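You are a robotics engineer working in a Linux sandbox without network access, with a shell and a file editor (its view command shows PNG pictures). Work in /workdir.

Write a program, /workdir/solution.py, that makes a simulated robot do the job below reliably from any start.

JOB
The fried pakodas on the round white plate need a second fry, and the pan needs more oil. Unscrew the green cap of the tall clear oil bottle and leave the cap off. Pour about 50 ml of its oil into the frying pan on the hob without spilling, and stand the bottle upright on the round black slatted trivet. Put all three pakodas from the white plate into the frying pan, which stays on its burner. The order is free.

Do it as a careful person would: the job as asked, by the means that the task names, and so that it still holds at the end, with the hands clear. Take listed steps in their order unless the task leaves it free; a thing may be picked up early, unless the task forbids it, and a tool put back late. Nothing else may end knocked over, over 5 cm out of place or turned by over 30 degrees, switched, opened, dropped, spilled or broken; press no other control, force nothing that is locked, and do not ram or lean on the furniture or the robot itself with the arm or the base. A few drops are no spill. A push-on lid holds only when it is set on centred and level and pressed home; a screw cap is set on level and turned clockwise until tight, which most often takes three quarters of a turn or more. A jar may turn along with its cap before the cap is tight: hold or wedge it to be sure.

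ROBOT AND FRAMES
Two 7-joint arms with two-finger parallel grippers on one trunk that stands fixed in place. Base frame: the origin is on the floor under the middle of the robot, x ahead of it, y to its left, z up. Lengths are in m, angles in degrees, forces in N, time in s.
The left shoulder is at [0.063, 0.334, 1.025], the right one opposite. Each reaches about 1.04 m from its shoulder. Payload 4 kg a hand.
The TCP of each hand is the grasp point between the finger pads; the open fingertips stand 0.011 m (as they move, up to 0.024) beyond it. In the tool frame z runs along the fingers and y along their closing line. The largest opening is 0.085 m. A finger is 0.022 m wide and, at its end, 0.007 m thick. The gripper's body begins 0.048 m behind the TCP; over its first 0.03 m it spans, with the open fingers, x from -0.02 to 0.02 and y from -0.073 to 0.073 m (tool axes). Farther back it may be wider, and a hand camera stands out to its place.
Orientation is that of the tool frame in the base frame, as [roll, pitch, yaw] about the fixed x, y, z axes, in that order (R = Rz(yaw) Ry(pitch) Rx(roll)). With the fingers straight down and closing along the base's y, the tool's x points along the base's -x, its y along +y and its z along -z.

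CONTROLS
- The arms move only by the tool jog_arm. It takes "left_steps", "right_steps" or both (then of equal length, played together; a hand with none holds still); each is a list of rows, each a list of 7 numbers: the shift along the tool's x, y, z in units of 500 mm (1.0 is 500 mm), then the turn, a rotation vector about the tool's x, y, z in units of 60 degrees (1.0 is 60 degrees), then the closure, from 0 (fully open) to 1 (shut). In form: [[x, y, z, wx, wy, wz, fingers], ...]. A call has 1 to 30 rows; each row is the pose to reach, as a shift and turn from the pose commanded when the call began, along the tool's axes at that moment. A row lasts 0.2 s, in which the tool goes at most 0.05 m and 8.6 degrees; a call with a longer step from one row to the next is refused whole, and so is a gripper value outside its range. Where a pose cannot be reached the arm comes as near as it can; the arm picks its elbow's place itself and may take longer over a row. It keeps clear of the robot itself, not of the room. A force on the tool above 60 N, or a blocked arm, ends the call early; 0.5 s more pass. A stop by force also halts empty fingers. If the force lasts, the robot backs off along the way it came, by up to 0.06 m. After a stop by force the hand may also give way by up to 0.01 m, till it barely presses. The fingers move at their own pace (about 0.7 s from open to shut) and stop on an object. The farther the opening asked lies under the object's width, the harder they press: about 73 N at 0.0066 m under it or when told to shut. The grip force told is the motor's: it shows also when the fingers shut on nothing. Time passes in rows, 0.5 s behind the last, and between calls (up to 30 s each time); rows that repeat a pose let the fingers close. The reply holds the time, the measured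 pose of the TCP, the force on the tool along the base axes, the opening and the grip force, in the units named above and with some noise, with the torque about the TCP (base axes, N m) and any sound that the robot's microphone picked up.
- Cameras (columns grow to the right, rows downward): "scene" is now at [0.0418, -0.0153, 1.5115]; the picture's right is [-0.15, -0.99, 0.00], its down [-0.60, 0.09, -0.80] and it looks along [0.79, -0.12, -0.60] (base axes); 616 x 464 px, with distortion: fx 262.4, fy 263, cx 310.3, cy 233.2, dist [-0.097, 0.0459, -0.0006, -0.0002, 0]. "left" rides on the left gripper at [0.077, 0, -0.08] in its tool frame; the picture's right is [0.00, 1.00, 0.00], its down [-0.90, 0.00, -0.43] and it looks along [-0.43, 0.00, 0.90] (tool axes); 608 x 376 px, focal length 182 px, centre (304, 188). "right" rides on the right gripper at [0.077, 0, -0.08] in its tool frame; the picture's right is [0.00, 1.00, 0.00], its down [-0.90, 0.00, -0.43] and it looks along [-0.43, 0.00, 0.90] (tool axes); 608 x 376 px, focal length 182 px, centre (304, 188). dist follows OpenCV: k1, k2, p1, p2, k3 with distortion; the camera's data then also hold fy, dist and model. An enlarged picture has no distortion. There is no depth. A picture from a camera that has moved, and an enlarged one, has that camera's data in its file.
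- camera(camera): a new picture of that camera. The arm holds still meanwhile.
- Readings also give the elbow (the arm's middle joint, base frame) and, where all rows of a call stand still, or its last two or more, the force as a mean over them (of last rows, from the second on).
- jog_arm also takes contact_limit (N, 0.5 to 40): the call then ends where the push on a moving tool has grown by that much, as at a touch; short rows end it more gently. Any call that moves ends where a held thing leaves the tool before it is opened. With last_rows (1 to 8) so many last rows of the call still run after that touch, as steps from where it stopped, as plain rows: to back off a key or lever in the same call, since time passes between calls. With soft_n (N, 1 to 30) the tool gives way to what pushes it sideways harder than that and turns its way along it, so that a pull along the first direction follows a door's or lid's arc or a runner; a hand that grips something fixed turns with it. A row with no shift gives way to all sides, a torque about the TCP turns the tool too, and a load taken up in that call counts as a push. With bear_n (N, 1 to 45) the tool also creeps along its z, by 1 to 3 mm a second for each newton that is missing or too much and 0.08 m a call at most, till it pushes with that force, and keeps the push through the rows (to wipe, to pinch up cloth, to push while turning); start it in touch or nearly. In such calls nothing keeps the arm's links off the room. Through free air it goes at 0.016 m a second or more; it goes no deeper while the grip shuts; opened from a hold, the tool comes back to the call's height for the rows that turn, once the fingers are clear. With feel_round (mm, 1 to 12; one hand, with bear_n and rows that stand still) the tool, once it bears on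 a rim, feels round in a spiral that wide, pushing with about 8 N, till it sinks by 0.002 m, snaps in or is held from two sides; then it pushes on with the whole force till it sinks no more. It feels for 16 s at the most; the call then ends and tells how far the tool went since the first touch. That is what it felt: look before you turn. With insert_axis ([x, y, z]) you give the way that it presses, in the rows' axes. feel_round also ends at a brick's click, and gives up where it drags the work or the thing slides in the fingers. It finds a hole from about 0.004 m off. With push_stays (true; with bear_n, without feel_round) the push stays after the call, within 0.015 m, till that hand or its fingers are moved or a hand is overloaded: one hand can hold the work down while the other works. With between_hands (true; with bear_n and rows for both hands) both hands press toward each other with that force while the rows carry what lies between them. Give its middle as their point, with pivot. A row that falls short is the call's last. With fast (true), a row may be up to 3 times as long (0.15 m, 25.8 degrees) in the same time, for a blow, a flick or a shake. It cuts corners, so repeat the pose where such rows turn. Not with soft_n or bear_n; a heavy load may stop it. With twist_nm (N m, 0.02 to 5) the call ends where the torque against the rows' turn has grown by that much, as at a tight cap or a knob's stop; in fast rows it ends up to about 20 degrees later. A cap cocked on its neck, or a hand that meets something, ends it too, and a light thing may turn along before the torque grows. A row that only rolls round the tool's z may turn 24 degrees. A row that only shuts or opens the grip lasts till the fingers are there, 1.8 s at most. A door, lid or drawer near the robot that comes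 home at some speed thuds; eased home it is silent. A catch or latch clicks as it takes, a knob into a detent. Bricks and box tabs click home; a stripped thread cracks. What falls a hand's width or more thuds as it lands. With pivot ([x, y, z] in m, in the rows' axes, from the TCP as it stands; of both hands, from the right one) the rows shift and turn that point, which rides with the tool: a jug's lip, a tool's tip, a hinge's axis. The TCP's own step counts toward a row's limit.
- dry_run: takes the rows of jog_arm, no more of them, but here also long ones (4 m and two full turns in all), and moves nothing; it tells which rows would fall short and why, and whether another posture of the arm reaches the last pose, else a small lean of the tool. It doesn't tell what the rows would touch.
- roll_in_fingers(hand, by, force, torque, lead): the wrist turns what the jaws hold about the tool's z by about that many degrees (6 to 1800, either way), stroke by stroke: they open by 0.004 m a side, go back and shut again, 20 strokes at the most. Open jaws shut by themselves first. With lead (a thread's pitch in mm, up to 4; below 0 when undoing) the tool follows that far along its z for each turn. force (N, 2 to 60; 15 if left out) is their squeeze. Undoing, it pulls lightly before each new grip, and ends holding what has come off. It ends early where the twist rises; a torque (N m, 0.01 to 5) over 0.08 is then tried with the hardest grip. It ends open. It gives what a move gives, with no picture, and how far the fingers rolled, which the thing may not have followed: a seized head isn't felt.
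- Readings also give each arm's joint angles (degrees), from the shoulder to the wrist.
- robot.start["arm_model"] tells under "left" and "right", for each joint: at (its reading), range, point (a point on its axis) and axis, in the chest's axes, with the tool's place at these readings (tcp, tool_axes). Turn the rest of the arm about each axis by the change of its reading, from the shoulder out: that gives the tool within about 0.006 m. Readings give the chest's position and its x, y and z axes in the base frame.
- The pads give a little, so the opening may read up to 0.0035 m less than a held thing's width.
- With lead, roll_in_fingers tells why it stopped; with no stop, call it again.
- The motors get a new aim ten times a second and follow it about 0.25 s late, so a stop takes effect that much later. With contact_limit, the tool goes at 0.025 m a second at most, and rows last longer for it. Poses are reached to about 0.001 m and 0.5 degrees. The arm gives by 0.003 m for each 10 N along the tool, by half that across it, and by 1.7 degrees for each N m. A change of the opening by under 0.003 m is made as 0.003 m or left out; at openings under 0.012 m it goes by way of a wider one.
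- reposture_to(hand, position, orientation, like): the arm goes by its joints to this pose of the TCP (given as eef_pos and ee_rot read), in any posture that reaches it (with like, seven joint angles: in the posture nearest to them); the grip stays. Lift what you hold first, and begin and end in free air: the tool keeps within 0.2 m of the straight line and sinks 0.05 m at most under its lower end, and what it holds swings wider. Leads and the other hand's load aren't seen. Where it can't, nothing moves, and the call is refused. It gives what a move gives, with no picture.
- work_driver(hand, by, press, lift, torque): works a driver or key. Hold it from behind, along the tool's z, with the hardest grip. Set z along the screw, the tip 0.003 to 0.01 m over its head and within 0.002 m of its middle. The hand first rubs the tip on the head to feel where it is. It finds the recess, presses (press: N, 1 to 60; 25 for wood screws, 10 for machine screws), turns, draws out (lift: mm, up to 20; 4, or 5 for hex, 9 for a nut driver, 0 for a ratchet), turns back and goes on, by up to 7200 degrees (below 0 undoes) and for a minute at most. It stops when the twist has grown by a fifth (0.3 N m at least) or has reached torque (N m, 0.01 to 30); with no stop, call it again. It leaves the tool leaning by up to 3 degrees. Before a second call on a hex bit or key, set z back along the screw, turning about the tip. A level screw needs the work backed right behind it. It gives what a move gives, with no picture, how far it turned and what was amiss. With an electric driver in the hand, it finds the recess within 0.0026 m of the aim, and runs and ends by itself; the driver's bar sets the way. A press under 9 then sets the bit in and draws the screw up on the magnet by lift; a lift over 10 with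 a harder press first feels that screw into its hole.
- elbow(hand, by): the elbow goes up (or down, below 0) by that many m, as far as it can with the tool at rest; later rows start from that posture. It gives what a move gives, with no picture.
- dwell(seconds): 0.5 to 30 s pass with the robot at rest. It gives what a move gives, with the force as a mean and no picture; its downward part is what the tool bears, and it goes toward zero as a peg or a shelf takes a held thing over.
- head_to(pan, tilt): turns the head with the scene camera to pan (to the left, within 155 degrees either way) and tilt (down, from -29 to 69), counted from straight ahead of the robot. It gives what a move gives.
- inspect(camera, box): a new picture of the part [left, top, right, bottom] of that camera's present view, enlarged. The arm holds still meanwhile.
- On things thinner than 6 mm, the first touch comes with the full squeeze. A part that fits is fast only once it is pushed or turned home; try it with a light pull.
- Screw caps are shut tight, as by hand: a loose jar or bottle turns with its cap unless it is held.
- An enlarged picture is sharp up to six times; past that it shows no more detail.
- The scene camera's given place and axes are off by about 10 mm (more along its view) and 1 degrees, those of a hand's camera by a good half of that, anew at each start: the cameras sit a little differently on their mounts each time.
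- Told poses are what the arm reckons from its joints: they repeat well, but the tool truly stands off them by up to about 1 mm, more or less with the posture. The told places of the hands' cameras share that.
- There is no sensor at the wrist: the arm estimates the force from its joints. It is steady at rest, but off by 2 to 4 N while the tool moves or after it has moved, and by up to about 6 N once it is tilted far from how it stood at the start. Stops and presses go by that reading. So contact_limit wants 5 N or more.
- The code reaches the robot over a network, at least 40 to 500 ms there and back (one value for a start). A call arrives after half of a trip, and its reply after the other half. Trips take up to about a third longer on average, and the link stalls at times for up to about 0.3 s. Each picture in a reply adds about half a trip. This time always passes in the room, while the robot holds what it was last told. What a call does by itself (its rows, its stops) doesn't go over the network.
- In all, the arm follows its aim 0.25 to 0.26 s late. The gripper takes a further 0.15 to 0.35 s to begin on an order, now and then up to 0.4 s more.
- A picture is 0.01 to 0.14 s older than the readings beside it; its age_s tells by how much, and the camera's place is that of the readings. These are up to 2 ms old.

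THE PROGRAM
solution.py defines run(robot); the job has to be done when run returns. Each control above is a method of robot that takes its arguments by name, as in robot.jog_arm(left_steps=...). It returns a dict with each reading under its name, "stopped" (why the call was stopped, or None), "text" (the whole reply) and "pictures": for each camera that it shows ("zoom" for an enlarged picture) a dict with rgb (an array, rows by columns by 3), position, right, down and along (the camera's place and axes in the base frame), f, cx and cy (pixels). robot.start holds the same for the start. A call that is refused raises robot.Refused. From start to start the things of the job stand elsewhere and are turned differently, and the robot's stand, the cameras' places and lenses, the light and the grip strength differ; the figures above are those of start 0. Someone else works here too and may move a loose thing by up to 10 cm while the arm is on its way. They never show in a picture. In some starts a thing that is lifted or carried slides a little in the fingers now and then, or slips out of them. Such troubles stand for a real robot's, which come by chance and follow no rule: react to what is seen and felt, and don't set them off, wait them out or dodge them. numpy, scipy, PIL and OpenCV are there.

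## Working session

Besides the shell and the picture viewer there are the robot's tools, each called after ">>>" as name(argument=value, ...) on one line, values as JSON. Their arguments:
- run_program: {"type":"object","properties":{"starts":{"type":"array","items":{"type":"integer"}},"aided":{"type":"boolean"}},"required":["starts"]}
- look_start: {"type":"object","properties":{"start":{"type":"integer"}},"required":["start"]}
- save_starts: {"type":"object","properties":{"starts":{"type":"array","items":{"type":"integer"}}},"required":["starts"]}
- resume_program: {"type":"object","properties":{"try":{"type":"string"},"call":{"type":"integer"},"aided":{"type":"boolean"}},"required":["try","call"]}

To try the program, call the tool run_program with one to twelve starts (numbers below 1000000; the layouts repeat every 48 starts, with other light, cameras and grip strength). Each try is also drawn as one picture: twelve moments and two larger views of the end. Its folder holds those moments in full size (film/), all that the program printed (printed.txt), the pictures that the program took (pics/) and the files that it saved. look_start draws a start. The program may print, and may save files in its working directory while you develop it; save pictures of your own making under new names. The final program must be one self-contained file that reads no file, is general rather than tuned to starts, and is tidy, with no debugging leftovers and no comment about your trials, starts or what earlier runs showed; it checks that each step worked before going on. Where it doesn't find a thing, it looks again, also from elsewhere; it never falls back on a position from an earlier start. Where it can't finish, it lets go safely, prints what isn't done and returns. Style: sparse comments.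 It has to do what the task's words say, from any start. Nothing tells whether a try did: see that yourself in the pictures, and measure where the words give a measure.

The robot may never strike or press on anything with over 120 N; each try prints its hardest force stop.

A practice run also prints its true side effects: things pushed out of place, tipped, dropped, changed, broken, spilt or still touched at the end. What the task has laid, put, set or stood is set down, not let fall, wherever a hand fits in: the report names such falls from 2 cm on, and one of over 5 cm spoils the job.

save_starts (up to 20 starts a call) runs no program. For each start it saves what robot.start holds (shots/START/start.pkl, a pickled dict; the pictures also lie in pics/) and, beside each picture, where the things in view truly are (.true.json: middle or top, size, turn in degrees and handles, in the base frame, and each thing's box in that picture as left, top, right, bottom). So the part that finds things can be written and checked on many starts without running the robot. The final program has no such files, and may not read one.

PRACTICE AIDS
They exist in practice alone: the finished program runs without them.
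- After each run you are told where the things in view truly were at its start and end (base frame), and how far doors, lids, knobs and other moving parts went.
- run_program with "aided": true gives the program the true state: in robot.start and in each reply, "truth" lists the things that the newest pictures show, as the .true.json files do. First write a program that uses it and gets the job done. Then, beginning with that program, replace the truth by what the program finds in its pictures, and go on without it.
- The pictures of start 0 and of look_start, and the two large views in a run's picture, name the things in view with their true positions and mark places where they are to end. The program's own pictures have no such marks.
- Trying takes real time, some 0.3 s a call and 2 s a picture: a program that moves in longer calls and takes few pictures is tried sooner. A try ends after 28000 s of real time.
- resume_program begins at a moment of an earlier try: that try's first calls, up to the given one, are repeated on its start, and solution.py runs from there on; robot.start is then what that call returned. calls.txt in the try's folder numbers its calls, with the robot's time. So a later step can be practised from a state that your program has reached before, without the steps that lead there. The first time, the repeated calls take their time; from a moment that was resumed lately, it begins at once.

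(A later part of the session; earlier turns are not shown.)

```bash
cd /workdir/dev; cat b_see.py
```

```text
# ---------------------------------------------------------------- pictures

def project(pic, points):
    d = np.asarray(points, float) - pic['position']
    z = np.maximum(d @ pic['along'], 1e-3)
    x, y = d @ pic['right'] / z, d @ pic['down'] / z
    if pic.get('dist') is not None:
        k1, k2, p1, p2, k3 = pic['dist']
        r = x * x + y * y
        s = 1 + r * (k1 + r * (k2 + r * k3))
        x, y = x * s + 2 * p1 * x * y + p2 * (r + 2 * x * x), y * s + p1 * (r + 2 * y * y) + 2 * p2 * x * y
    return np.stack([pic['cx'] + pic['f'] * x, pic['cy'] + pic.get('fy', pic['f']) * y], -1)


def rays(pic, pixels):
    xy = (np.asarray(pixels, float) - [pic['cx'], pic['cy']]) / [pic['f'], pic.get('fy', pic['f'])]
    if pic.get('dist') is not None:
        xy = cv2.undistortPoints(xy.reshape(-1, 1, 2), np.eye(3), np.array(pic['dist'], float)).reshape(xy.shape)
    return unit(xy[..., :1] * pic['right'] + xy[..., 1:] * pic['down'] + pic['along'])


def on_level(pic, pixels, z):
    d = rays(pic, pixels)
    return pic['position'] + d * (z - pic['position'][2]) / d[..., 2:]


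def sample(pic, points):
    """The colours at a grid of points in the room, and which of the points lie in the picture."""
    uv = (project(pic, points) - 0.5).astype(np.float32)
    h, w = pic['rgb'].shape[:2]
    seen = (unit(points - pic['position']) @ pic['along'] > 0.35) & (uv >= 0).all(-1) & (uv <= [w - 1, h - 1]).all(-1)
    uv[~seen] = 0
    rgb = cv2.remap(pic['rgb'].astype(np.float32), uv[..., 0], uv[..., 1], cv2.INTER_LINEAR)
    return rgb * seen[..., None], seen


def clear_of_hand(pic, points):
    """False where a hand camera's own open fingers can hide these points."""
    d = points - pic['position']
    z = np.maximum(d @ pic['along'], 1e-3)
    return d @ pic['down'] / z < np.where(np.abs(d @ pic['right'] / z) < 0.2, 0.5, 0.08)


class Plan:
    """A picture redrawn as seen from straight above, true to scale at height z."""

    def __init__(self, pic, z, area, cell=0.002):
        x, y = np.meshgrid(np.arange(area[0], area[1], cell), np.arange(area[2], area[3], cell), indexing='ij')
        self.points = np.stack([x, y, np.full_like(x, z)], -1)
        self.cell = cell
        self.rgb, self.seen = sample(pic, self.points)
        self.grey = self.rgb.mean(-1)

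    def offsets(self, radius):
        n = int(radius / self.cell) + 1
        g = np.arange(-n, n + 1) * self.cell
        return np.meshgrid(g, g, indexing='ij')

    def ring(self, inner, outer):
        r = np.hypot(*self.offsets(outer))
        return np.clip((outer - r) / self.cell + 0.5, 0, 1) * np.clip((r - inner) / self.cell + 0.5, 0, 1)

    def mean_over(self, image, inner, outer):
        k = self.ring(inner, outer)
        return correlate(image, k / k.sum())

    def peak(self, score, least):
        i, j = np.unravel_index(np.argmax(score), score.shape)
        if not score[i, j] >= least:
            return None
        near = np.s_[max(i - 2, 0):i + 3, max(j - 2, 0):j + 3]
        weight = np.clip(score[near] - 0.85 * score[i, j], 0, None)[..., None]
        return (self.points[near] * weight).sum((0, 1)) / weight.sum()


def correlate(image, kernel):
    return cv2.filter2D(image.astype(np.float32), -1, kernel.astype(np.float32), borderType=cv2.BORDER_CONSTANT)


def morph(mask, operation, size):
    return cv2.morphologyEx(mask.astype(np.uint8), operation, cv2.getStructuringElement(cv2.MORPH_ELLIPSE, (size, size)))


def blobs(mask):
    """The convex outline and the pixel count of each patch that is wholly in the picture."""
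    count, labels, stats, _ = cv2.connectedComponentsWithStats(mask.astype(np.uint8))
    h, w = mask.shape
    for k in range(1, count):
        x, y, dx, dy, filled = stats[k]
        if filled >= 6 and x > 0 and y > 0 and x + dx < w and y + dy < h:
            rows, cols = np.nonzero(labels[y:y + dy, x:x + dx] == k)
            corners = [np.c_[cols + x + i, rows + y + j] for i in (0.15, 0.85) for j in (0.15, 0.85)]
            yield cv2.convexHull(np.vstack(corners).astype(np.float32))[:, 0], filled


def middle(outline):
    m = cv2.moments(cv2.convexHull(outline.astype(np.float32)))
    return np.array([m['m10'], m['m01']]) / m['m00'], m['m00']


def yellowness(rgb):
    return (np.minimum(rgb[..., 0], rgb[..., 1]) - rgb[..., 2]) / (rgb.max(-1) + 30)


def greenness(rgb):
    r, g, b = np.moveaxis(rgb, -1, 0)
    return (g - np.maximum(r, 0.2 * r + 0.8 * b)) / (g + 20)


# ---------------------------------------------------------------- hand camera mounts

def camera_axes(pic):
    return np.column_stack([pic['right'], pic['down'], pic['along']])


def remounted(pic, error):
    """The picture with its camera shifted (m) and turned (rad) by error, in the camera's own axes."""
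    u, _, v = np.linalg.svd(camera_axes(pic))
    right, down, along = (u @ v @ Rot.from_rotvec(error[3:]).as_matrix()).T
    return dict(pic, position=pic['position'] + u @ v @ error[:3], right=right, down=down, along=along)


def shared_points(a, b):
    """The pixels of the same spots on the worktop in two pictures of a hand camera."""
    plans = [Plan(p, COUNTER + 0.01, around((a['position'] + b['position']) / 2, 0.5)) for p in (a, b)]
    mask = np.logical_and.reduce([plan.seen & clear_of_hand(p, plan.points) for plan, p in zip(plans, (a, b))])
    images = []
    for plan in plans:
        g = cv2.GaussianBlur(np.log(plan.grey + 20), (0, 0), 1)
        images.append(np.clip(128 + 120 * (g - cv2.GaussianBlur(g, (0, 0), 10)), 0, 255).astype(np.uint8))
    first = cv2.goodFeaturesToTrack(images[0], 150, 0.01, 8, mask=morph(mask, cv2.MORPH_ERODE, 17), blockSize=7)
    if first is None:
        return np.zeros((0, 2)), np.zeros((0, 2))
    second, ok, _ = cv2.calcOpticalFlowPyrLK(*images, first, None, winSize=(15, 15), maxLevel=3)
    back, ok_back, _ = cv2.calcOpticalFlowPyrLK(*images[::-1], second, None, winSize=(15, 15), maxLevel=3)
    good = (ok & ok_back).ravel().astype(bool) & (np.linalg.norm(back - first, axis=-1).ravel() < 0.3)
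    origin, cell = plans[0].points[0, 0], plans[0].cell
    return [project(p, origin + np.c_[q[good, 0, ::-1], np.zeros(good.sum())] * cell) for p, q in ((a, first), (b, second))]


def mount_error(pics):
    """How a hand camera truly sits: such that its rays to the same spots meet."""
    pairs = [(i, j, *shared_points(pics[i], pics[j])) for i in range(len(pics)) for j in range(i)]
    likely = np.r_[[0.004] * 3, [0.007] * 3]

    def misses(x):
        fixed = [remounted(p, x * likely) for p in pics]
        out = [0.3 * x]
        for i, j, u, v in pairs:
            across = np.cross(fixed[j]['position'] - fixed[i]['position'], rays(fixed[i], u))
            out.append(np.sum(unit(across) * rays(fixed[j], v), -1) / 0.002)
        return np.concatenate(out)

    x = np.zeros(6)
    for loss in ('soft_l1', 'cauchy'):
        x = least_squares(misses, x, loss=loss, bounds=(-4, 4)).x
    return x * likely


# ---------------------------------------------------------------- finding things

def find_trivet(pic, area=WORKTOP, least=0.55):
    plan = Plan(pic, TRIVET_TOP, area)
    g = np.log(plan.grey + 15)
    g = np.clip(g - cv2.GaussianBlur(g, (0, 0), 8), -0.5, 0.5)
    radius = TRIVET_RADIUS - 0.002
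    disc = plan.ring(-1, radius)
    x, y = plan.offsets(radius)
    best = np.zeros_like(g)
    for a in np.radians(np.arange(0, 180, 4)):
        k = np.where(np.hypot(x, y) > radius - 0.007, 1, np.cos(2 * np.pi * (x * np.cos(a) + y * np.sin(a)) / SLAT_PITCH))
        k = disc * (k - (k * disc).sum() / disc.sum())
        best = np.maximum(best, correlate(g, k / np.sqrt((k * k).sum() * disc.sum())))
    return plan.peak(best / np.sqrt(np.maximum(plan.mean_over(g * g, -1, radius), 1e-3)), least)


def find_pan(pic, area=HOB):
    plan = Plan(pic, PAN_RIM, area)
    g = np.log(plan.grey + 15)
    ridge = np.clip((g - cv2.morphologyEx(g, cv2.MORPH_OPEN, np.ones((9, 9), np.uint8))) / 0.4, 0, 1)
    rim = plan.mean_over(ridge, PAN_RADIUS - 0.002, PAN_RADIUS + 0.002) - plan.mean_over(ridge, 0.07, PAN_RADIUS - 0.01)
    return plan.peak(rim, 0.4)


def find_plate(pic, area=WORKTOP):
    plan = Plan(pic, PLATE_RIM, area)
    white = np.clip((plan.rgb.min(-1) - 90) / 60, 0, 1)
    inside = plan.mean_over(white, PLATE_RADIUS - 0.015, PLATE_RADIUS)
    return plan.peak(inside - plan.mean_over(white, PLATE_RADIUS, PLATE_RADIUS + 0.015), 0.6)


def find_green(pic, top, bottom, area):
    """Where a green cylinder as wide as the cap stands that reaches from bottom to top: its top's middle."""
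    circle = np.array([heading(a) for a in range(0, 360, 10)]) * CAP_RADIUS
    half = (top - bottom) / 2
    shape = np.vstack([circle, circle * 0.96 - 2 * half * UP])
    green = greenness(cv2.GaussianBlur(pic['rgb'].astype(np.float32), (0, 0), 0.8)) > 0.1
    best, found = 0.5, None
    for outline, _ in blobs(morph(green, cv2.MORPH_CLOSE, 5)):
        centre, size = middle(outline)
        p = on_level(pic, centre, top - half)
        if (p - pic['position']) @ pic['along'] < 0.05 or not (area[0] < p[0] < area[1] and area[2] < p[1] < area[3]):
            continue
        guess = p + half * UP
        for _ in range(3):
            expected, expected_size = middle(project(pic, guess + shape))
            guess = guess + p - on_level(pic, expected, p[2])
        if abs(np.log(size / expected_size)) < best:
            best, found = abs(np.log(size / expected_size)), guess
    return found


def find_cap(pic, area=WORKTOP):
    return find_green(pic, COUNTER + CAP_TOP, COUNTER + CAP_TOP - 0.025, area)


def label_fit(pic, rim_of, spans, arc=(0, 360)):
    """The best fit of the top edge of the bottle's label, which rim_of(x) gives as its middle and axes.

    Each part of x is sought within its span (reach, step, cost of a step). Returns x and how well it fits, up to 1.
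    """
    section = np.c_[BOTTLE_HALF * bottle_section(np.linspace(*arc, 90, endpoint=False)), np.zeros(90)]
    reach, step, cost = np.array(spans, float).T
    rgb = cv2.GaussianBlur(pic['rgb'].astype(np.float32), (0, 0), 1)
    yellow = np.minimum(rgb[..., 0], rgb[..., 1]) - rgb[..., 2]

    def contrast(x, gap):
        middle, axes = rim_of(x)
        uv = project(pic, middle + (section + [[-gap * UP], [gap * UP]]) @ axes.T).astype(np.float32) - 0.5
        below, above = cv2.remap(yellow, uv[..., 0], uv[..., 1], cv2.INTER_LINEAR)
        return np.tanh((below - above) / 30).mean() - np.abs(x / step) @ cost

    grid = sorted(product(*(np.arange(-r, r + s / 2, s) for r, s in zip(reach, step))), key=lambda x: -contrast(x, 0.002))
    fits = [minimize(lambda u: -contrast(u * step, 0.001), x / step, method='Nelder-Mead',
                     options={'initial_simplex': x / step + np.vstack([0 * step, 0.6 * np.eye(len(x))]), 'xatol': 0.02})
            for x in grid[:6]]
    best = min(fits, key=lambda fit: fit.fun)
    return best.x * step, -best.fun


def find_facing(pic, foot):
    """Which way the sides of the standing bottle face (degrees), or None."""
    ahead = unit(at_height(foot - pic['position'], 0))

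    def rim_of(x):
        return foot + (LABEL_TOP + x[1]) * UP + x[2] * np.cross(UP, ahead) + x[3] * ahead, turn(UP, x[0])

    x, seen = label_fit(pic, rim_of, [(45, 7.5, 0), (0.008, 0.002, 0), (0.005, 0.0025, 0), (0.006, 0.003, 0)])
    log(' label', x * [1, 1000, 1000, 1000], round(seen, 2))  #DEV
    return x[0] if seen > 0.45 else None


def find_seat(pic, pos, R, first=None):
    """How the bottle sits in the hand whose camera took the picture (as in held_bottle), or None.

    Once the first seat is known, the bottle is taken to slip only along the pads.
    """
    def seat(x):
        return x if first is None else first + np.insert(x, 1, 0)

    def rim_of(x):
        foot, axes = held_bottle(pos, R, seat(x))
        return foot + LABEL_TOP * axes[:, 0], np.roll(axes, -1, axis=1)

    if first is None:
        spans = [(0.012, 0.002, 0), (0.006, 0.003, 0), (0.009, 0.003, 0), (2, 2, 0)]
    else:
        spans = [(0.03, 0.002, 0.001), (0.009, 0.003, 0.02), (24, 3, 0.02)]
    # In a tipped bottle the oil bends the view of the label's lower half.
    x, seen = label_fit(pic, rim_of, spans, (95, 280) if R[2, 0] < 0.7 else (0, 360))
    log(' seat', (seat(x) - (0 if first is None else first)) * [1000, 1000, 1000, 1], round(seen, 2))  #DEV
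    return seat(x) if seen > 0.3 else None


def find_oil_level(pic, foot, axes):
    """The height of the oil in the tipped bottle, from where its bright surface meets the far wall, or None."""
    along, step = np.arange(0.142, 0.188, 0.0005), 0.00005
    wall = BOTTLE_INNER * bottle_section(np.arange(15, 150, 5))
    levels = foot[2] + along.mean() * axes[2, 0] + np.arange(0.012, -0.034, -step)
    height = levels[:, None] - foot[2] - along * axes[2, 0]
    y, z = (np.interp(height, wall @ axes[2, 1:], part) for part in wall.T)
    rgb, seen = sample(pic, foot + np.stack([along + 0 * y, y, z], -1) @ axes.T)
    red = np.log(rgb[..., 0] + 20)
    sharp, lasting = (np.r_[-np.ones(n), 0, np.ones(n)][:, None] / n for n in (14, 50))
    rise = np.minimum(correlate(red, sharp), correlate(red, lasting)) * (correlate(seen, np.abs(lasting)) > 1.99)
    rise = rise.mean(1) * (levels < pic['position'][2] + 0.001)
    if rise.max() < 0.1:
        return None
    top = np.argmax(rise > 0.6 * rise.max())
    edge = np.s_[top:top + 40]
    log('   rise %.2f dep %.1f' % (rise.max(), 1000 * (pic['position'][2] - levels[top])))  #DEV
    return np.average(levels[edge], weights=np.clip(rise[edge] - 0.6 * rise[edge].max(), 0, None))


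def breadth(outline, yaw):
    return np.ptp(outline @ heading(yaw)[:2])


def find_pakodas(pic, z, area):
    """The middle and outline of each golden lump of a pakoda's size, taken to lie at height z."""
    plan = Plan(pic, z, area, 0.001)
    gold = (yellowness(cv2.GaussianBlur(plan.rgb, (0, 0), 1.2)) > 0.09) & (plan.grey > 70)
    gold = morph(morph(gold, cv2.MORPH_CLOSE, 7), cv2.MORPH_OPEN, 13)
    nearest_core = cv2.distanceTransformWithLabels(1 - morph(gold, cv2.MORPH_ERODE, 25), cv2.DIST_L2, 3)[1]
    found = []
    for outline, filled in blobs(gold & (morph(nearest_core, cv2.MORPH_GRADIENT, 3) == 0)):
        outline = outline[:, ::-1] - 0.5
        widths = [breadth(outline, yaw) for yaw in range(0, 180, 15)]
        if 20 < min(widths) and max(widths) < 60 and filled > 0.55 * min(widths) * max(widths):
            origin = plan.points[0, 0]
            found.append((origin + np.r_[middle(outline)[0], 0] * plan.cell, origin[:2] + outline * plan.cell))
    return found


def bare_worktop(pics, bottle, trivet):
    """Points on the worktop, and how far the bare surface reaches round each."""
    plans = [Plan(p, COUNTER, WORKTOP, 0.005) for p in pics]
    points = plans[0].points
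    beside = (apart(points, bottle) > 0.06) & (apart(points, bottle) < 0.15)
    dark, seen = [], []
    for pic, plan in zip(pics, plans):
        seen.append(plan.seen & clear_of_hand(pic, points))
        grey = cv2.medianBlur(plan.grey, 3)
        dark.append(seen[-1] & (grey < 1.6 * np.percentile(grey[seen[-1] & beside], 30) + 12)
                    if (seen[-1] & beside).sum() > 100 else seen[-1] & False)
    share = np.sum(dark, (0, 2)) / np.maximum(np.sum(seen, (0, 2)), 1)
    front_edge = np.argmax(share[2:] - share[:-2]) + 1
    bare = (np.any(dark, 0) | (apart(points, bottle) < 0.06)) & (apart(points, trivet) > TRIVET_RADIUS)
    bare[:front_edge + 1] = False
    log('front edge', points[front_edge, 0, 0])  #DEV
    labels = cv2.connectedComponents(morph(bare, cv2.MORPH_OPEN, 7))[1]
    bare = labels == np.argmax(np.bincount(labels.ravel(), labels.ravel() > 0))
    room = cv2.distanceTransform(np.pad(bare, 1).astype(np.uint8), cv2.DIST_L2, 5)[1:-1, 1:-1] * plans[0].cell
    return points[::2, ::2].reshape(-1, 3), room[::2, ::2].ravel()
```

```bash
cd /workdir/dev; cat c_arm.py
```

```text
# ---------------------------------------------------------------- the robot

class Link:
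    def __init__(self, robot):
        self.robot = robot
        self.now = robot.start
        self.truth = {}  #DEV
        self.note_truth(robot.start)  #DEV

    def note_truth(self, reply):  #DEV
        for name in {t['name'] for t in reply.get('truth') or []}:  #DEV
            self.truth[name] = [t for t in reply['truth'] if t['name'] == name and 'centre' in t] or self.truth.get(name)  #DEV

    def call(self, name, **args):
        reply = getattr(self.robot, name)(**args)
        if 'left_eef_pos' in reply:
            self.now = reply
        self.count = getattr(self, 'count', 0) + 1  #DEV
        self.note_truth(reply)  #DEV
        odd = {k: v for k, v in reply.items() if not k.startswith(('left_', 'right_', 'chest', 'head', 'left joints', 'right joints', 'stopped', 'taken', 'enlarged')) and k not in ('t', 'text', 'pictures', 'truth') and 'times' not in k}  #DEV
        if odd or reply.get('stopped'): log('   !', name, str(reply.get('stopped'))[:150], odd)  #DEV
        return reply

    def picture(self, camera):
        return self.call('camera', camera=camera)['pictures'][camera]


class Arm:
    def __init__(self, link, hand):
        start = link.robot.start
        self.link, self.hand = link, hand
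        self.chain = Chain(start['arm_model'][hand], np.array(start['chest position']), start['chest axes'])
        self.asked = OPEN
        self.mount = np.zeros(6)

    def reading(self, name):
        return self.link.now[f'{self.hand}_{name}']

    @property
    def pos(self):
        return np.array(self.reading('eef_pos'))

    @property
    def axes(self):
        return Rot.from_euler('xyz', self.reading('ee_rot'), degrees=True).as_matrix()

    @property
    def width(self):
        return self.reading('grip_width')

    @property
    def squeeze(self):
        return self.reading('gripper_force')

    def yaw_to(self, p):
        return bearing(p - self.chain.shoulder)

    def reaches(self, pos, R):
        return self.chain.posture(pos, R) is not None

    def go(self, pos, R):
        """Through free air to this pose, with the elbow up."""
        like = self.chain.posture(pos, R)
        if like is None:
            raise Unfinished(f'the {self.hand} hand cannot reach {np.round(pos, 2)}')
        yaw = bearing(R[:, 0]) if abs(R[2, 0]) < 0.9999 else bearing(R[:, 1]) - 90
        rest = turn(UP, -yaw) @ R
        angles = np.degrees([np.arctan2(-rest[1, 2], rest[1, 1]), np.arctan2(-rest[2, 0], rest[0, 0])]).tolist() + [float(yaw)]
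        try:
            self.link.call('reposture_to', hand=self.hand, position=pos.tolist(), orientation=angles, like=like.tolist())
        except self.link.robot.Refused as why:
            log('   ! refused', why, pos, like)  #DEV
            self.move(pos, R)
        if np.linalg.norm(self.pos - pos) > 0.02:
            raise Unfinished(f'the {self.hand} hand did not get to {np.round(pos, 2)}')

    def play(self, poses, **options):
        """Run through the poses, one a row. False if the call was stopped."""
        for i in range(0, len(poses), 30):
            p0, R0 = self.pos, self.axes
            rows = [(R0.T @ (p - p0) / 0.5).tolist() + (Rot.from_matrix(R0.T @ R).as_rotvec(degrees=True) / 60).tolist()
                    + [float(1 - self.asked / OPEN)] for p, R in poses[i:i + 30]]
            if self.link.call('jog_arm', **{self.hand + '_steps': rows}, **options)['stopped']:
                return False
        return True

    def move(self, pos=None, R=None, step=0.03, angle=6.0, **options):
        """In a straight line, by at most step metres and angle degrees a row."""
        p0, R0 = self.pos, self.axes
        shift = np.zeros(3) if pos is None else pos - p0
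        swing = np.zeros(3) if R is None else Rot.from_matrix(R0.T @ R).as_rotvec()
        n = int(np.ceil(max(np.linalg.norm(shift) / step, np.degrees(np.linalg.norm(swing)) / angle, 1)))
        shares = np.arange(1, n + 1) / n
        if n > 2 and 'contact_limit' not in options:
            shares = np.cumsum([0.35, 0.65] + [1] * (n - 2) + [0.65, 0.35]) / n
        return self.play([(p0 + s * shift, R0 @ Rot.from_rotvec(s * swing).as_matrix()) for s in shares], **options)

    def settle(self, pos, R):
        for _ in range(2):
            if np.linalg.norm(self.pos - pos) > 0.0008 or Rot.from_matrix(self.axes.T @ R).magnitude() > 0.008:
                self.move(pos, R, step=0.01, angle=3)

    def feel_to(self, pos, R=None, step=0.005, limit=7):
        """Slowly toward pos. False if something is in the way."""
        return self.move(pos, R, step=step, contact_limit=limit) or np.linalg.norm(self.pos - pos) < 0.002

    def set_down(self, z):
        """Lower what is held till it stands, which is expected with the TCP at z. False if it meets nothing."""
        for _ in range(3):
            before = self.pos[2]
            if self.move(at_height(self.pos, z - 0.012), step=0.002, contact_limit=7):
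                return False
            if self.pos[2] < z + 0.002 or before - self.pos[2] < 0.002:
                break
        return True

    def grip(self, *widths, rows=4):
        self.asked = min(widths[-1], OPEN)
        steps = [[0.0] * 6 + [float(1 - min(w, OPEN) / OPEN)] for w in widths for _ in range(rows)]
        self.link.call('jog_arm', **{self.hand + '_steps': steps})

    def set_gap(self, gap):
        """Stand the empty fingers this far apart, so that they stay there when something spreads them a little."""
        for _ in range(6):
            self.grip(gap + 0.006, gap, rows=1)
            free = self.width
            log('    gap %.1f free %.1f' % (gap * 1000, free * 1000))  #DEV
            if abs(free - gap) < 0.00055:
                # Too small a change to be carried out; it keeps the gripper from shutting anew on what spreads it.
                self.grip(min(free + 0.0012, gap + 0.0014), rows=2)
                if abs(self.width - free) < 0.00025:
                    return True
                log('    MOVED', self.width)  #DEV
        return False

    def unwind(self):
        """Roll the wrist back to the middle of its range."""
        sense = np.sign(self.chain.axis[6] @ self.chain.axes[:, 2])
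        self.move(self.pos, self.axes @ turn(UP, -sense * np.clip(self.reading('joint angles')[6], -170, 170)), angle=8.4)

    def look(self):
        return remounted(self.link.picture(self.hand), self.mount)

    def zoom(self, pic, point, half):
        """A new, enlarged picture of what lies within half metres of this point in pic."""
        h, w = pic['rgb'].shape[:2]
        dy = float(np.clip(half * pic['f'] / max((point - pic['position']) @ pic['along'], 0.05), h / 12, h / 2))
        dx = dy * w / h
        u, v = np.clip(project(pic, point), [dx, dy], [w - dx, h - dy])
        reply = self.link.call('inspect', camera=self.hand, box=[int(u - dx), int(v - dy), int(u + dx), int(v + dy)])
        return remounted(reply['pictures']['zoom'], self.mount)

    def calibrate(self, place, toward):
        """Look down from this place with the hand turned several ways; returns the pictures."""
        yaw = self.yaw_to(place)
        side = np.sign(self.chain.at[6]) * -np.sign(self.chain.axis[6, 2])
        poses = [(place, tool_axes(yaw, 90, side * roll)) for roll in (135, 70, 0, -70)]
        poses.append((place + 0.13 * heading(toward), tool_axes(toward, 58)))
        pics = []
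        for pos, R in poses:
            self.go(pos, R)
            pics.append(self.link.picture(self.hand))
        self.mount = mount_error(pics)
        log(self.hand, 'mount', self.mount * 1000)  #DEV
        return [remounted(p, self.mount) for p in pics]
```

```bash
cd /workdir/dev; sed -n 1,345p d_job.py
```

```text
class Gauge:
    """Reads the oil in the tipped bottle with the camera of the hand that holds it."""

    def __init__(self, arm, pic, foot, axes):
        view = camera_axes(pic)
        self.arm, self.pic = arm, pic
        self.spot = foot + axes @ [0.165, 0.012, BOTTLE_INNER]
        self.foot, self.axes = view.T @ (foot - pic['position']), view.T @ axes

    def read(self, wait):
        """The time, the millilitres in the bottle and how many millimetres the oil stands over the lip, or None."""
        time = self.arm.link.call('dwell', seconds=wait)['t']
        pic = self.arm.zoom(self.pic, self.spot, 0.03)
        view = camera_axes(pic)
        foot, axes = pic['position'] + view @ self.foot, view @ self.axes
        level = find_oil_level(pic, foot, axes)
        if level is None:
            log('   no level')  #DEV
            return None
        log('   gauge tilt %.2f V %.1f head %.2f force %.1f' % (np.degrees(np.arccos(axes[2, 0])), oil_volume(foot, axes, level), 1000 * (level - (foot + axes @ LIP)[2]), self.arm.reading('mean force')[2] / 0.009025))  #DEV
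        return time, oil_volume(foot, axes, level), 1000 * (level - (foot + axes @ LIP)[2])

    def at_rest(self):
        """The millilitres and the height over the lip once the oil has stopped swaying, or None."""
        last = self.read(2.0)
        for _ in range(5):
            reading = self.read(0.5)
            if reading and last and abs(reading[1] - last[1]) < 6:
                return np.mean([reading[1:], last[1:]], 0)
            last = reading or last
        return None


# ---------------------------------------------------------------- the job

LEFT_POST, RIGHT_POST = np.array([0.45, 0.25, 1.16]), np.array([0.42, -0.42, 1.235])
SIDE_POST = np.array([0.5, 0.0, 1.08])
CAMERA_OFFSET = 0.077
PAN_SLOTS = ((0.018, -0.03), (0.018, 0.03), (-0.035, 0.0))
CAP_GRIP = COUNTER + CAP_TOP - CAP_HEIGHT + fingertip(2 * CAP_RADIUS)

# The opening that holds the bottle without crushing it (m), and the least grip force that means a hold of it (N)
BODY_PINCH, HOLD = 0.072, 4.0

# The grip force wanted on a pakoda (N), and how it grows as the fingers are set closer (N/m)
PAKODA_SQUEEZE, PAKODA_SPRING = 3.5, 2300.0

# The oil to pour as the gauge reads it (ml), and how far it rises over the lip for each degree of tilt (mm)
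OIL_WANTED, HEAD_PER_DEGREE = 52.0, 2.75
POUR_YAW = -10


class Job:
    def __init__(self, robot):
        self.link = Link(robot)
        self.left, self.right = Arm(self.link, 'left'), Arm(self.link, 'right')
        self.pan = self.plate = self.trivet = self.cap = None
        self.laid, self.in_pan = [], []
        self.bottle_held = False
        self.seat, self.slip = np.zeros(4), np.zeros(4)
        self.tilt = self.pour_pitch = self.gap = 0.0

    def check(self, tag, name, p, offset=(0, 0)):  #DEV
        ts = self.link.truth.get(name)  #DEV
        if p is None or not ts: return log(tag, p)  #DEV
        t = min(ts, key=lambda t: apart(t['centre'], p))  #DEV
        log(tag, p, 'err mm', ((p - t['centre'])[:2] - offset) * 1000, 'true', t['centre'], t.get('yaw'), t.get('tilt'))  #DEV

    def attempt(self, what, step):
        try:
            step()
        except (Unfinished, self.link.robot.Refused) as why:
            print(f'Not done: {what} ({why})')
            log('NOT DONE', what, why)  #DEV
            return False
        return True

    def search(self, what, find, pics):
        """Find a thing in these pictures, else with the head turned several ways."""
        for pic in pics:
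            found = find(pic)
            if found is not None:
                return found
        for pan, tilt in ((-5, 42), (-35, 48), (25, 48), (-5, 62)):
            self.link.call('head_to', pan=pan, tilt=tilt)
            found = find(self.link.picture('scene'))
            if found is not None:
                return found
        raise Unfinished(f'the {what} is not to be seen')

    def survey(self):
        self.link.call('head_to', pan=-5, tilt=42)
        self.right_views = self.right.calibrate(RIGHT_POST, 25)
        self.right.go(RIGHT_POST, tool_axes(self.right.yaw_to(RIGHT_POST), 90))
        left_views = self.left.calibrate(LEFT_POST, -35)
        self.pan = self.search('pan', find_pan, left_views[::-1] + self.right_views[::-1])
        self.plate = self.search('white plate', find_plate, left_views)
        self.trivet = self.search('trivet', find_trivet, left_views[::-1] + self.right_views)
        self.check('pan', 'frying pan', self.pan, (0.034, 0.076)); self.check('plate', 'side plate', self.plate); self.check('trivet', 'trivet', self.trivet)  #DEV

    def follow_pan(self, pic, tolerance=0.0):
        pan = find_pan(pic, around(self.pan, 0.22))
        self.check(' pan', 'frying pan', pan, (0.034, 0.076))  #DEV
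        if pan is not None and apart(pan, self.pan) > tolerance:
            self.pan = pan

    def follow_trivet(self, pic, least=0.55):
        """True if this picture shows the trivet."""
        trivet = find_trivet(pic, around(self.trivet, 0.25), least)
        self.check(' trivet', 'trivet', trivet)  #DEV
        if trivet is not None:
            self.trivet = trivet
        return trivet is not None

    def free_places(self, room):
        """Bare places on the worktop, those nearest to the cap first."""
        pic = self.right.look()
        self.follow_trivet(pic)
        points, reach = bare_worktop(self.right_views + [pic], self.cap, self.trivet)
        points = points[reach > room]
        return points[np.argsort(apart(points, self.cap))]

    # -- pakodas

    def move_pakodas(self):
        for _ in range(10):
            lumps = self.pakodas_on_plate()
            if not lumps and max(len(self.laid), len(self.in_pan)) < 3:
                lumps = self.stray_pakodas()
            if not lumps:
                break
            if self.pick_pakoda(lumps):
                self.place_pakoda()
        count = max(len(self.laid), len(self.in_pan))
        if lumps or count < 3:
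            raise Unfinished(f'{count} of them are in the pan')

    def pakodas_on_plate(self):
        arm = self.left
        arm.move(at_height(self.plate, 1.05), tool_axes(arm.yaw_to(self.plate), 90), step=0.045, angle=8)
        pic = arm.look()
        self.plate = self.search('white plate', find_plate, [pic])
        lumps = [p for p, _ in find_pakodas(pic, PLATE_FLOOR + PAKODA_HALF, around(self.plate, 0.13))]
        log('lumps', len(lumps))  #DEV
        return [p for p in lumps if apart(p, self.plate) < PLATE_RADIUS]

    def stray_pakodas(self):
        """Pakodas that lie beside the way from the plate to the pan."""
        arm = self.left
        way = self.plate + np.linspace(0, 1, 20)[:, None] * (self.pan - self.plate)
        for p, pitch in ((way[0], 90), (way[8], 70)):
            arm.move(at_height(p, 1.1), tool_axes(bearing(self.pan - self.plate), pitch))
            found = [p for p, _ in find_pakodas(arm.look(), COUNTER + PAKODA_HALF, around(way[8], 0.4))
                     if apart(way, p).min() < 0.22 and apart(p, self.pan) > PAN_RADIUS + 0.02]
            log('strays', found)  #DEV
            if found:
                return found
        self.count_in_pan()
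        return []

    def sight_pakoda(self, lump, within):
        found = [f for f in find_pakodas(self.left.look(), lump[2], around(lump, 0.07)) if apart(f[0], lump) < within]
        self.check(' sight', 'pakoda', found[0][0] if found else None)  #DEV
        return min(found, key=lambda f: apart(f[0], lump), default=None)

    def closing_yaw(self, lump, outlines, others):
        """The turn of the hand that shuts across the narrow side with the fingers clear of the other pakodas."""
        def cost(yaw):
            fingers = [lump + s * 0.028 * heading(yaw + 90) for s in (-1, 1)]
            crowding = sum(max(0, 0.033 - apart(f, o)) for f in fingers for o in others)
            return np.mean([breadth(o, yaw + a) for o in outlines for a in (80, 90, 100)]) + crowding

        return min(self.left.yaw_to(lump) + np.arange(-88, 89, 4), key=cost)

    def pick_pakoda(self, lumps):
        arm = self.left
        lump, *others = sorted(lumps, key=lambda p: apart(p, self.pan))
        # Seen from straight above with the hand turned both ways, the camera's own offset cancels.
        sights = []
        for roll in (88, -88):
            R = tool_axes(arm.yaw_to(lump), 90, roll)
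            arm.move(lump + 0.08 * UP - CAMERA_OFFSET * R[:, 0], R, angle=8.4)
            sights.append(self.sight_pakoda(lump, 0.025))
        if None in sights or apart(sights[0][0], sights[1][0]) > 0.02:
            return False
        (first, second), outlines = zip(*sights)
        lump = (first + second) / 2
        yaw = self.closing_yaw(lump, outlines, others)
        width = np.mean([breadth(o, yaw + 90) for o in outlines])
        self.check(' lump yaw %.0f width %.4f' % (yaw, width), 'pakoda', lump)  #DEV
        R = tool_axes(yaw, 90)
        if self.reach_round(lump, R, width) and self.slide_onto(lump, R, width):
            down = arm.pos
            self.held_at = R.T @ (lump - down) * [1, 0, 1]
            arm.move(down + 0.012 * UP, step=0.005)
            log(' lifted', arm.width, arm.squeeze)  #DEV
            if self.pakoda_in_fingers():
                return True
            arm.feel_to(down + 0.001 * UP, step=0.003, limit=6)
            arm.grip(width + 0.008)
        arm.move(at_height(arm.pos, lump[2] + 0.07))
        arm.grip(OPEN)
        return False

    def reach_round(self, lump, R, width):
        """Lower the open fingers on both sides of the pakoda. False if it is no longer there."""
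        arm = self.left
        arm.asked = width + 0.02
        arm.move(lump + 0.042 * UP, R, angle=8.4)
        sight = self.sight_pakoda(lump, 0.012)
        if sight is None:
            return False
        arm.feel_to(lump + (0.008 - PAKODA_HALF + fingertip(arm.asked)) * UP, R, step=0.003, limit=6)
        return self.sight_pakoda(sight[0], 0.007) is not None

    def slide_onto(self, lump, R, gap):
        """Shutting on a pakoda may crush it: the fingers are slid down over it, set closer each time, till they hold."""
        arm = self.left
        for _ in range(12):
            down = lump + (0.003 - PAKODA_HALF + fingertip(gap)) * UP
            arm.move(down + 0.027 * UP, R, step=0.012)
            if not arm.set_gap(gap):
                gap += 0.0002
                continue
            self.gap = arm.width
            passed = arm.feel_to(down, R, step=0.003, limit=14)
            log('  PASS', [round(self.gap * 1000, 1), round(arm.width * 1000, 1), arm.squeeze, bool(passed), round((arm.pos - down)[2] * 1000, 1), arm.reading('wrist_force')[2]])  #DEV
            if passed and arm.squeeze > 0.66 * PAKODA_SQUEEZE:
                return True
            gap = self.gap + ((arm.squeeze - PAKODA_SQUEEZE) / PAKODA_SPRING if passed else 0.0007)
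            arm.grip(self.gap + 0.008, rows=1)
        return False

    def pakoda_in_fingers(self):
        return self.left.squeeze > 1.6 or self.left.width > self.gap + 0.0006

    def pan_pose(self):
        """The hand's pose for setting the pakoda on a free place in the pan."""
        arm = self.left
        yaw = arm.yaw_to(self.pan)
        slots = [at_height(self.pan, PAN_FLOOR + 0.019) + a * heading(yaw) + b * heading(yaw + 90) for a, b in PAN_SLOTS]
        slot = max(slots, key=lambda s: min([0.04] + [apart(s, p) for p in self.in_pan + self.laid]))
        for pitch in range(75, 29, -3):
            R = tool_axes(yaw, pitch)
            pos = slot - R @ self.held_at
            if arm.reaches(pos, R) and arm.reaches(pos + 0.06 * UP, R):
                return pos, R
        raise Unfinished('the pan is out of reach')

    def place_pakoda(self):
        arm = self.left
        pos, R = self.pan_pose()
        back = -unit(at_height(R[:, 2], 0))
        arm.move(at_height(arm.pos, PAN_RIM + 0.03), step=0.015)
        arm.move(pos + 0.06 * UP + 0.04 * back, R, step=0.025, angle=5)
        log(' over pan', arm.width, arm.squeeze, (arm.pos - pos) * 1000)  #DEV
        self.follow_pan(arm.look(), 0.008)
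        pos, R = self.pan_pose()
        arm.move(pos + 0.035 * UP, R, step=0.015)
        held = self.pakoda_in_fingers()
        arm.feel_to(pos, R, limit=6)
        log(' release', (arm.pos - pos) * 1000, arm.width, arm.squeeze)  #DEV
        if held and apart(arm.pos, pos) < 0.02:
            self.laid.append(arm.pos + R @ self.held_at)
        arm.grip(arm.width + 0.014)
        arm.move(arm.pos + 0.05 * UP, step=0.015)
        arm.asked = OPEN
        arm.move(pos + 0.11 * UP + 0.09 * back, R)
        self.count_in_pan()

    def count_in_pan(self):
        pic = self.left.zoom(self.left.look(), self.pan, 0.12)
        self.follow_pan(pic)
        self.in_pan = [p for p, _ in find_pakodas(pic, PAN_FLOOR + 0.016, around(self.pan, 0.11)) if apart(p, self.pan) < 0.085]
        log('in pan', [(p - self.pan)[:2] * 1000 for p in self.in_pan], [(t['foot_top_z'], t['tilt']) for t in self.link.truth.get('pakoda') or []])  #DEV

    # -- getting hold of the bottle

    def open_bottle(self):
        self.let_go(self.left)
        self.left.go(LEFT_POST, tool_axes(self.left.yaw_to(LEFT_POST), 90))
        self.bring_bottle_near()
        self.take_bottle()
        self.take_cap_off()

    def cap_axes(self, cap):
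        """The steepest way for the right hand to come at the cap."""
        grasp = at_height(cap, CAP_GRIP)
        for pitch in range(90, 44, -5):
            R = tool_axes(self.right.yaw_to(cap), pitch)
            if self.right.reaches(grasp, R) and self.right.reaches(grasp + 0.05 * UP, R):
                return R
        raise Unfinished('the bottle is out of reach')

    def side_yaw(self, foot):
        """The direction from which the left hand best takes a bottle that stands here, or None."""
        for yaw in (-70, -60, -80, -90, -50, -100, -110, -120):
            R = tool_axes(yaw, 0)
            grasp = foot + BODY_GRIP * UP
            back = grasp - 0.12 * R[:, 2] + 0.07 * UP
            if self.left.reaches(grasp, R) and self.left.reaches(back, R) and (back - 0.31 * R[:, 2])[0] > 0.22:
                return yaw
        return None

    def fit_to_open(self, p):
        reach = apart(p, self.right.chain.shoulder)
        return 0.26 < reach < 0.48 and self.side_yaw(at_height(p, COUNTER)) is not None

    def sight_cap(self):
        arm = self.right
        pic = arm.look()
        cap = find_cap(pic)
        return None if cap is None else find_cap(arm.zoom(pic, cap - 0.012 * UP, 0.04), around(cap, 0.03))

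    def grip_cap(self):
        """Shut the right hand on the cap of the standing bottle."""
        arm = self.right
        for _ in range(5):
            R = self.cap_axes(self.cap)
            over = at_height(self.cap, CAP_GRIP + 0.05)
            arm.move(at_height(arm.pos, max(arm.pos[2], over[2])))
            arm.move(over, R)
            sights = []
            for roll in (88, -88):
                arm.move(over, R @ turn(UP, roll), angle=8.4)
                sights.append(self.sight_cap())
                self.check(' cap', 'lid', sights[-1])  #DEV
            arm.move(over, R, angle=8.4)
            last = self.sight_cap()
            self.check(' cap', 'lid', last)  #DEV
            if last is None:
                arm.move(RIGHT_POST, tool_axes(arm.yaw_to(RIGHT_POST), 90))
                self.cap = self.search('green cap', find_cap, [arm.look()])
                continue
            if any(s is None or apart(s, last) > 0.012 for s in sights) or apart(last, self.cap) > 0.025:
                self.cap = last
                continue
            self.cap = np.mean(sights, 0)
            grasp = at_height(self.cap, CAP_GRIP) - 0.012 * at_height(R[:, 2], 0)
            arm.move(grasp + 0.035 * UP, R)
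            if arm.feel_to(grasp, R):
                last = self.sight_cap()
                self.check(' cap down', 'lid', last)  #DEV
                if last is not None and apart(last, self.cap) < 0.006:
                    arm.settle(grasp, R)
```

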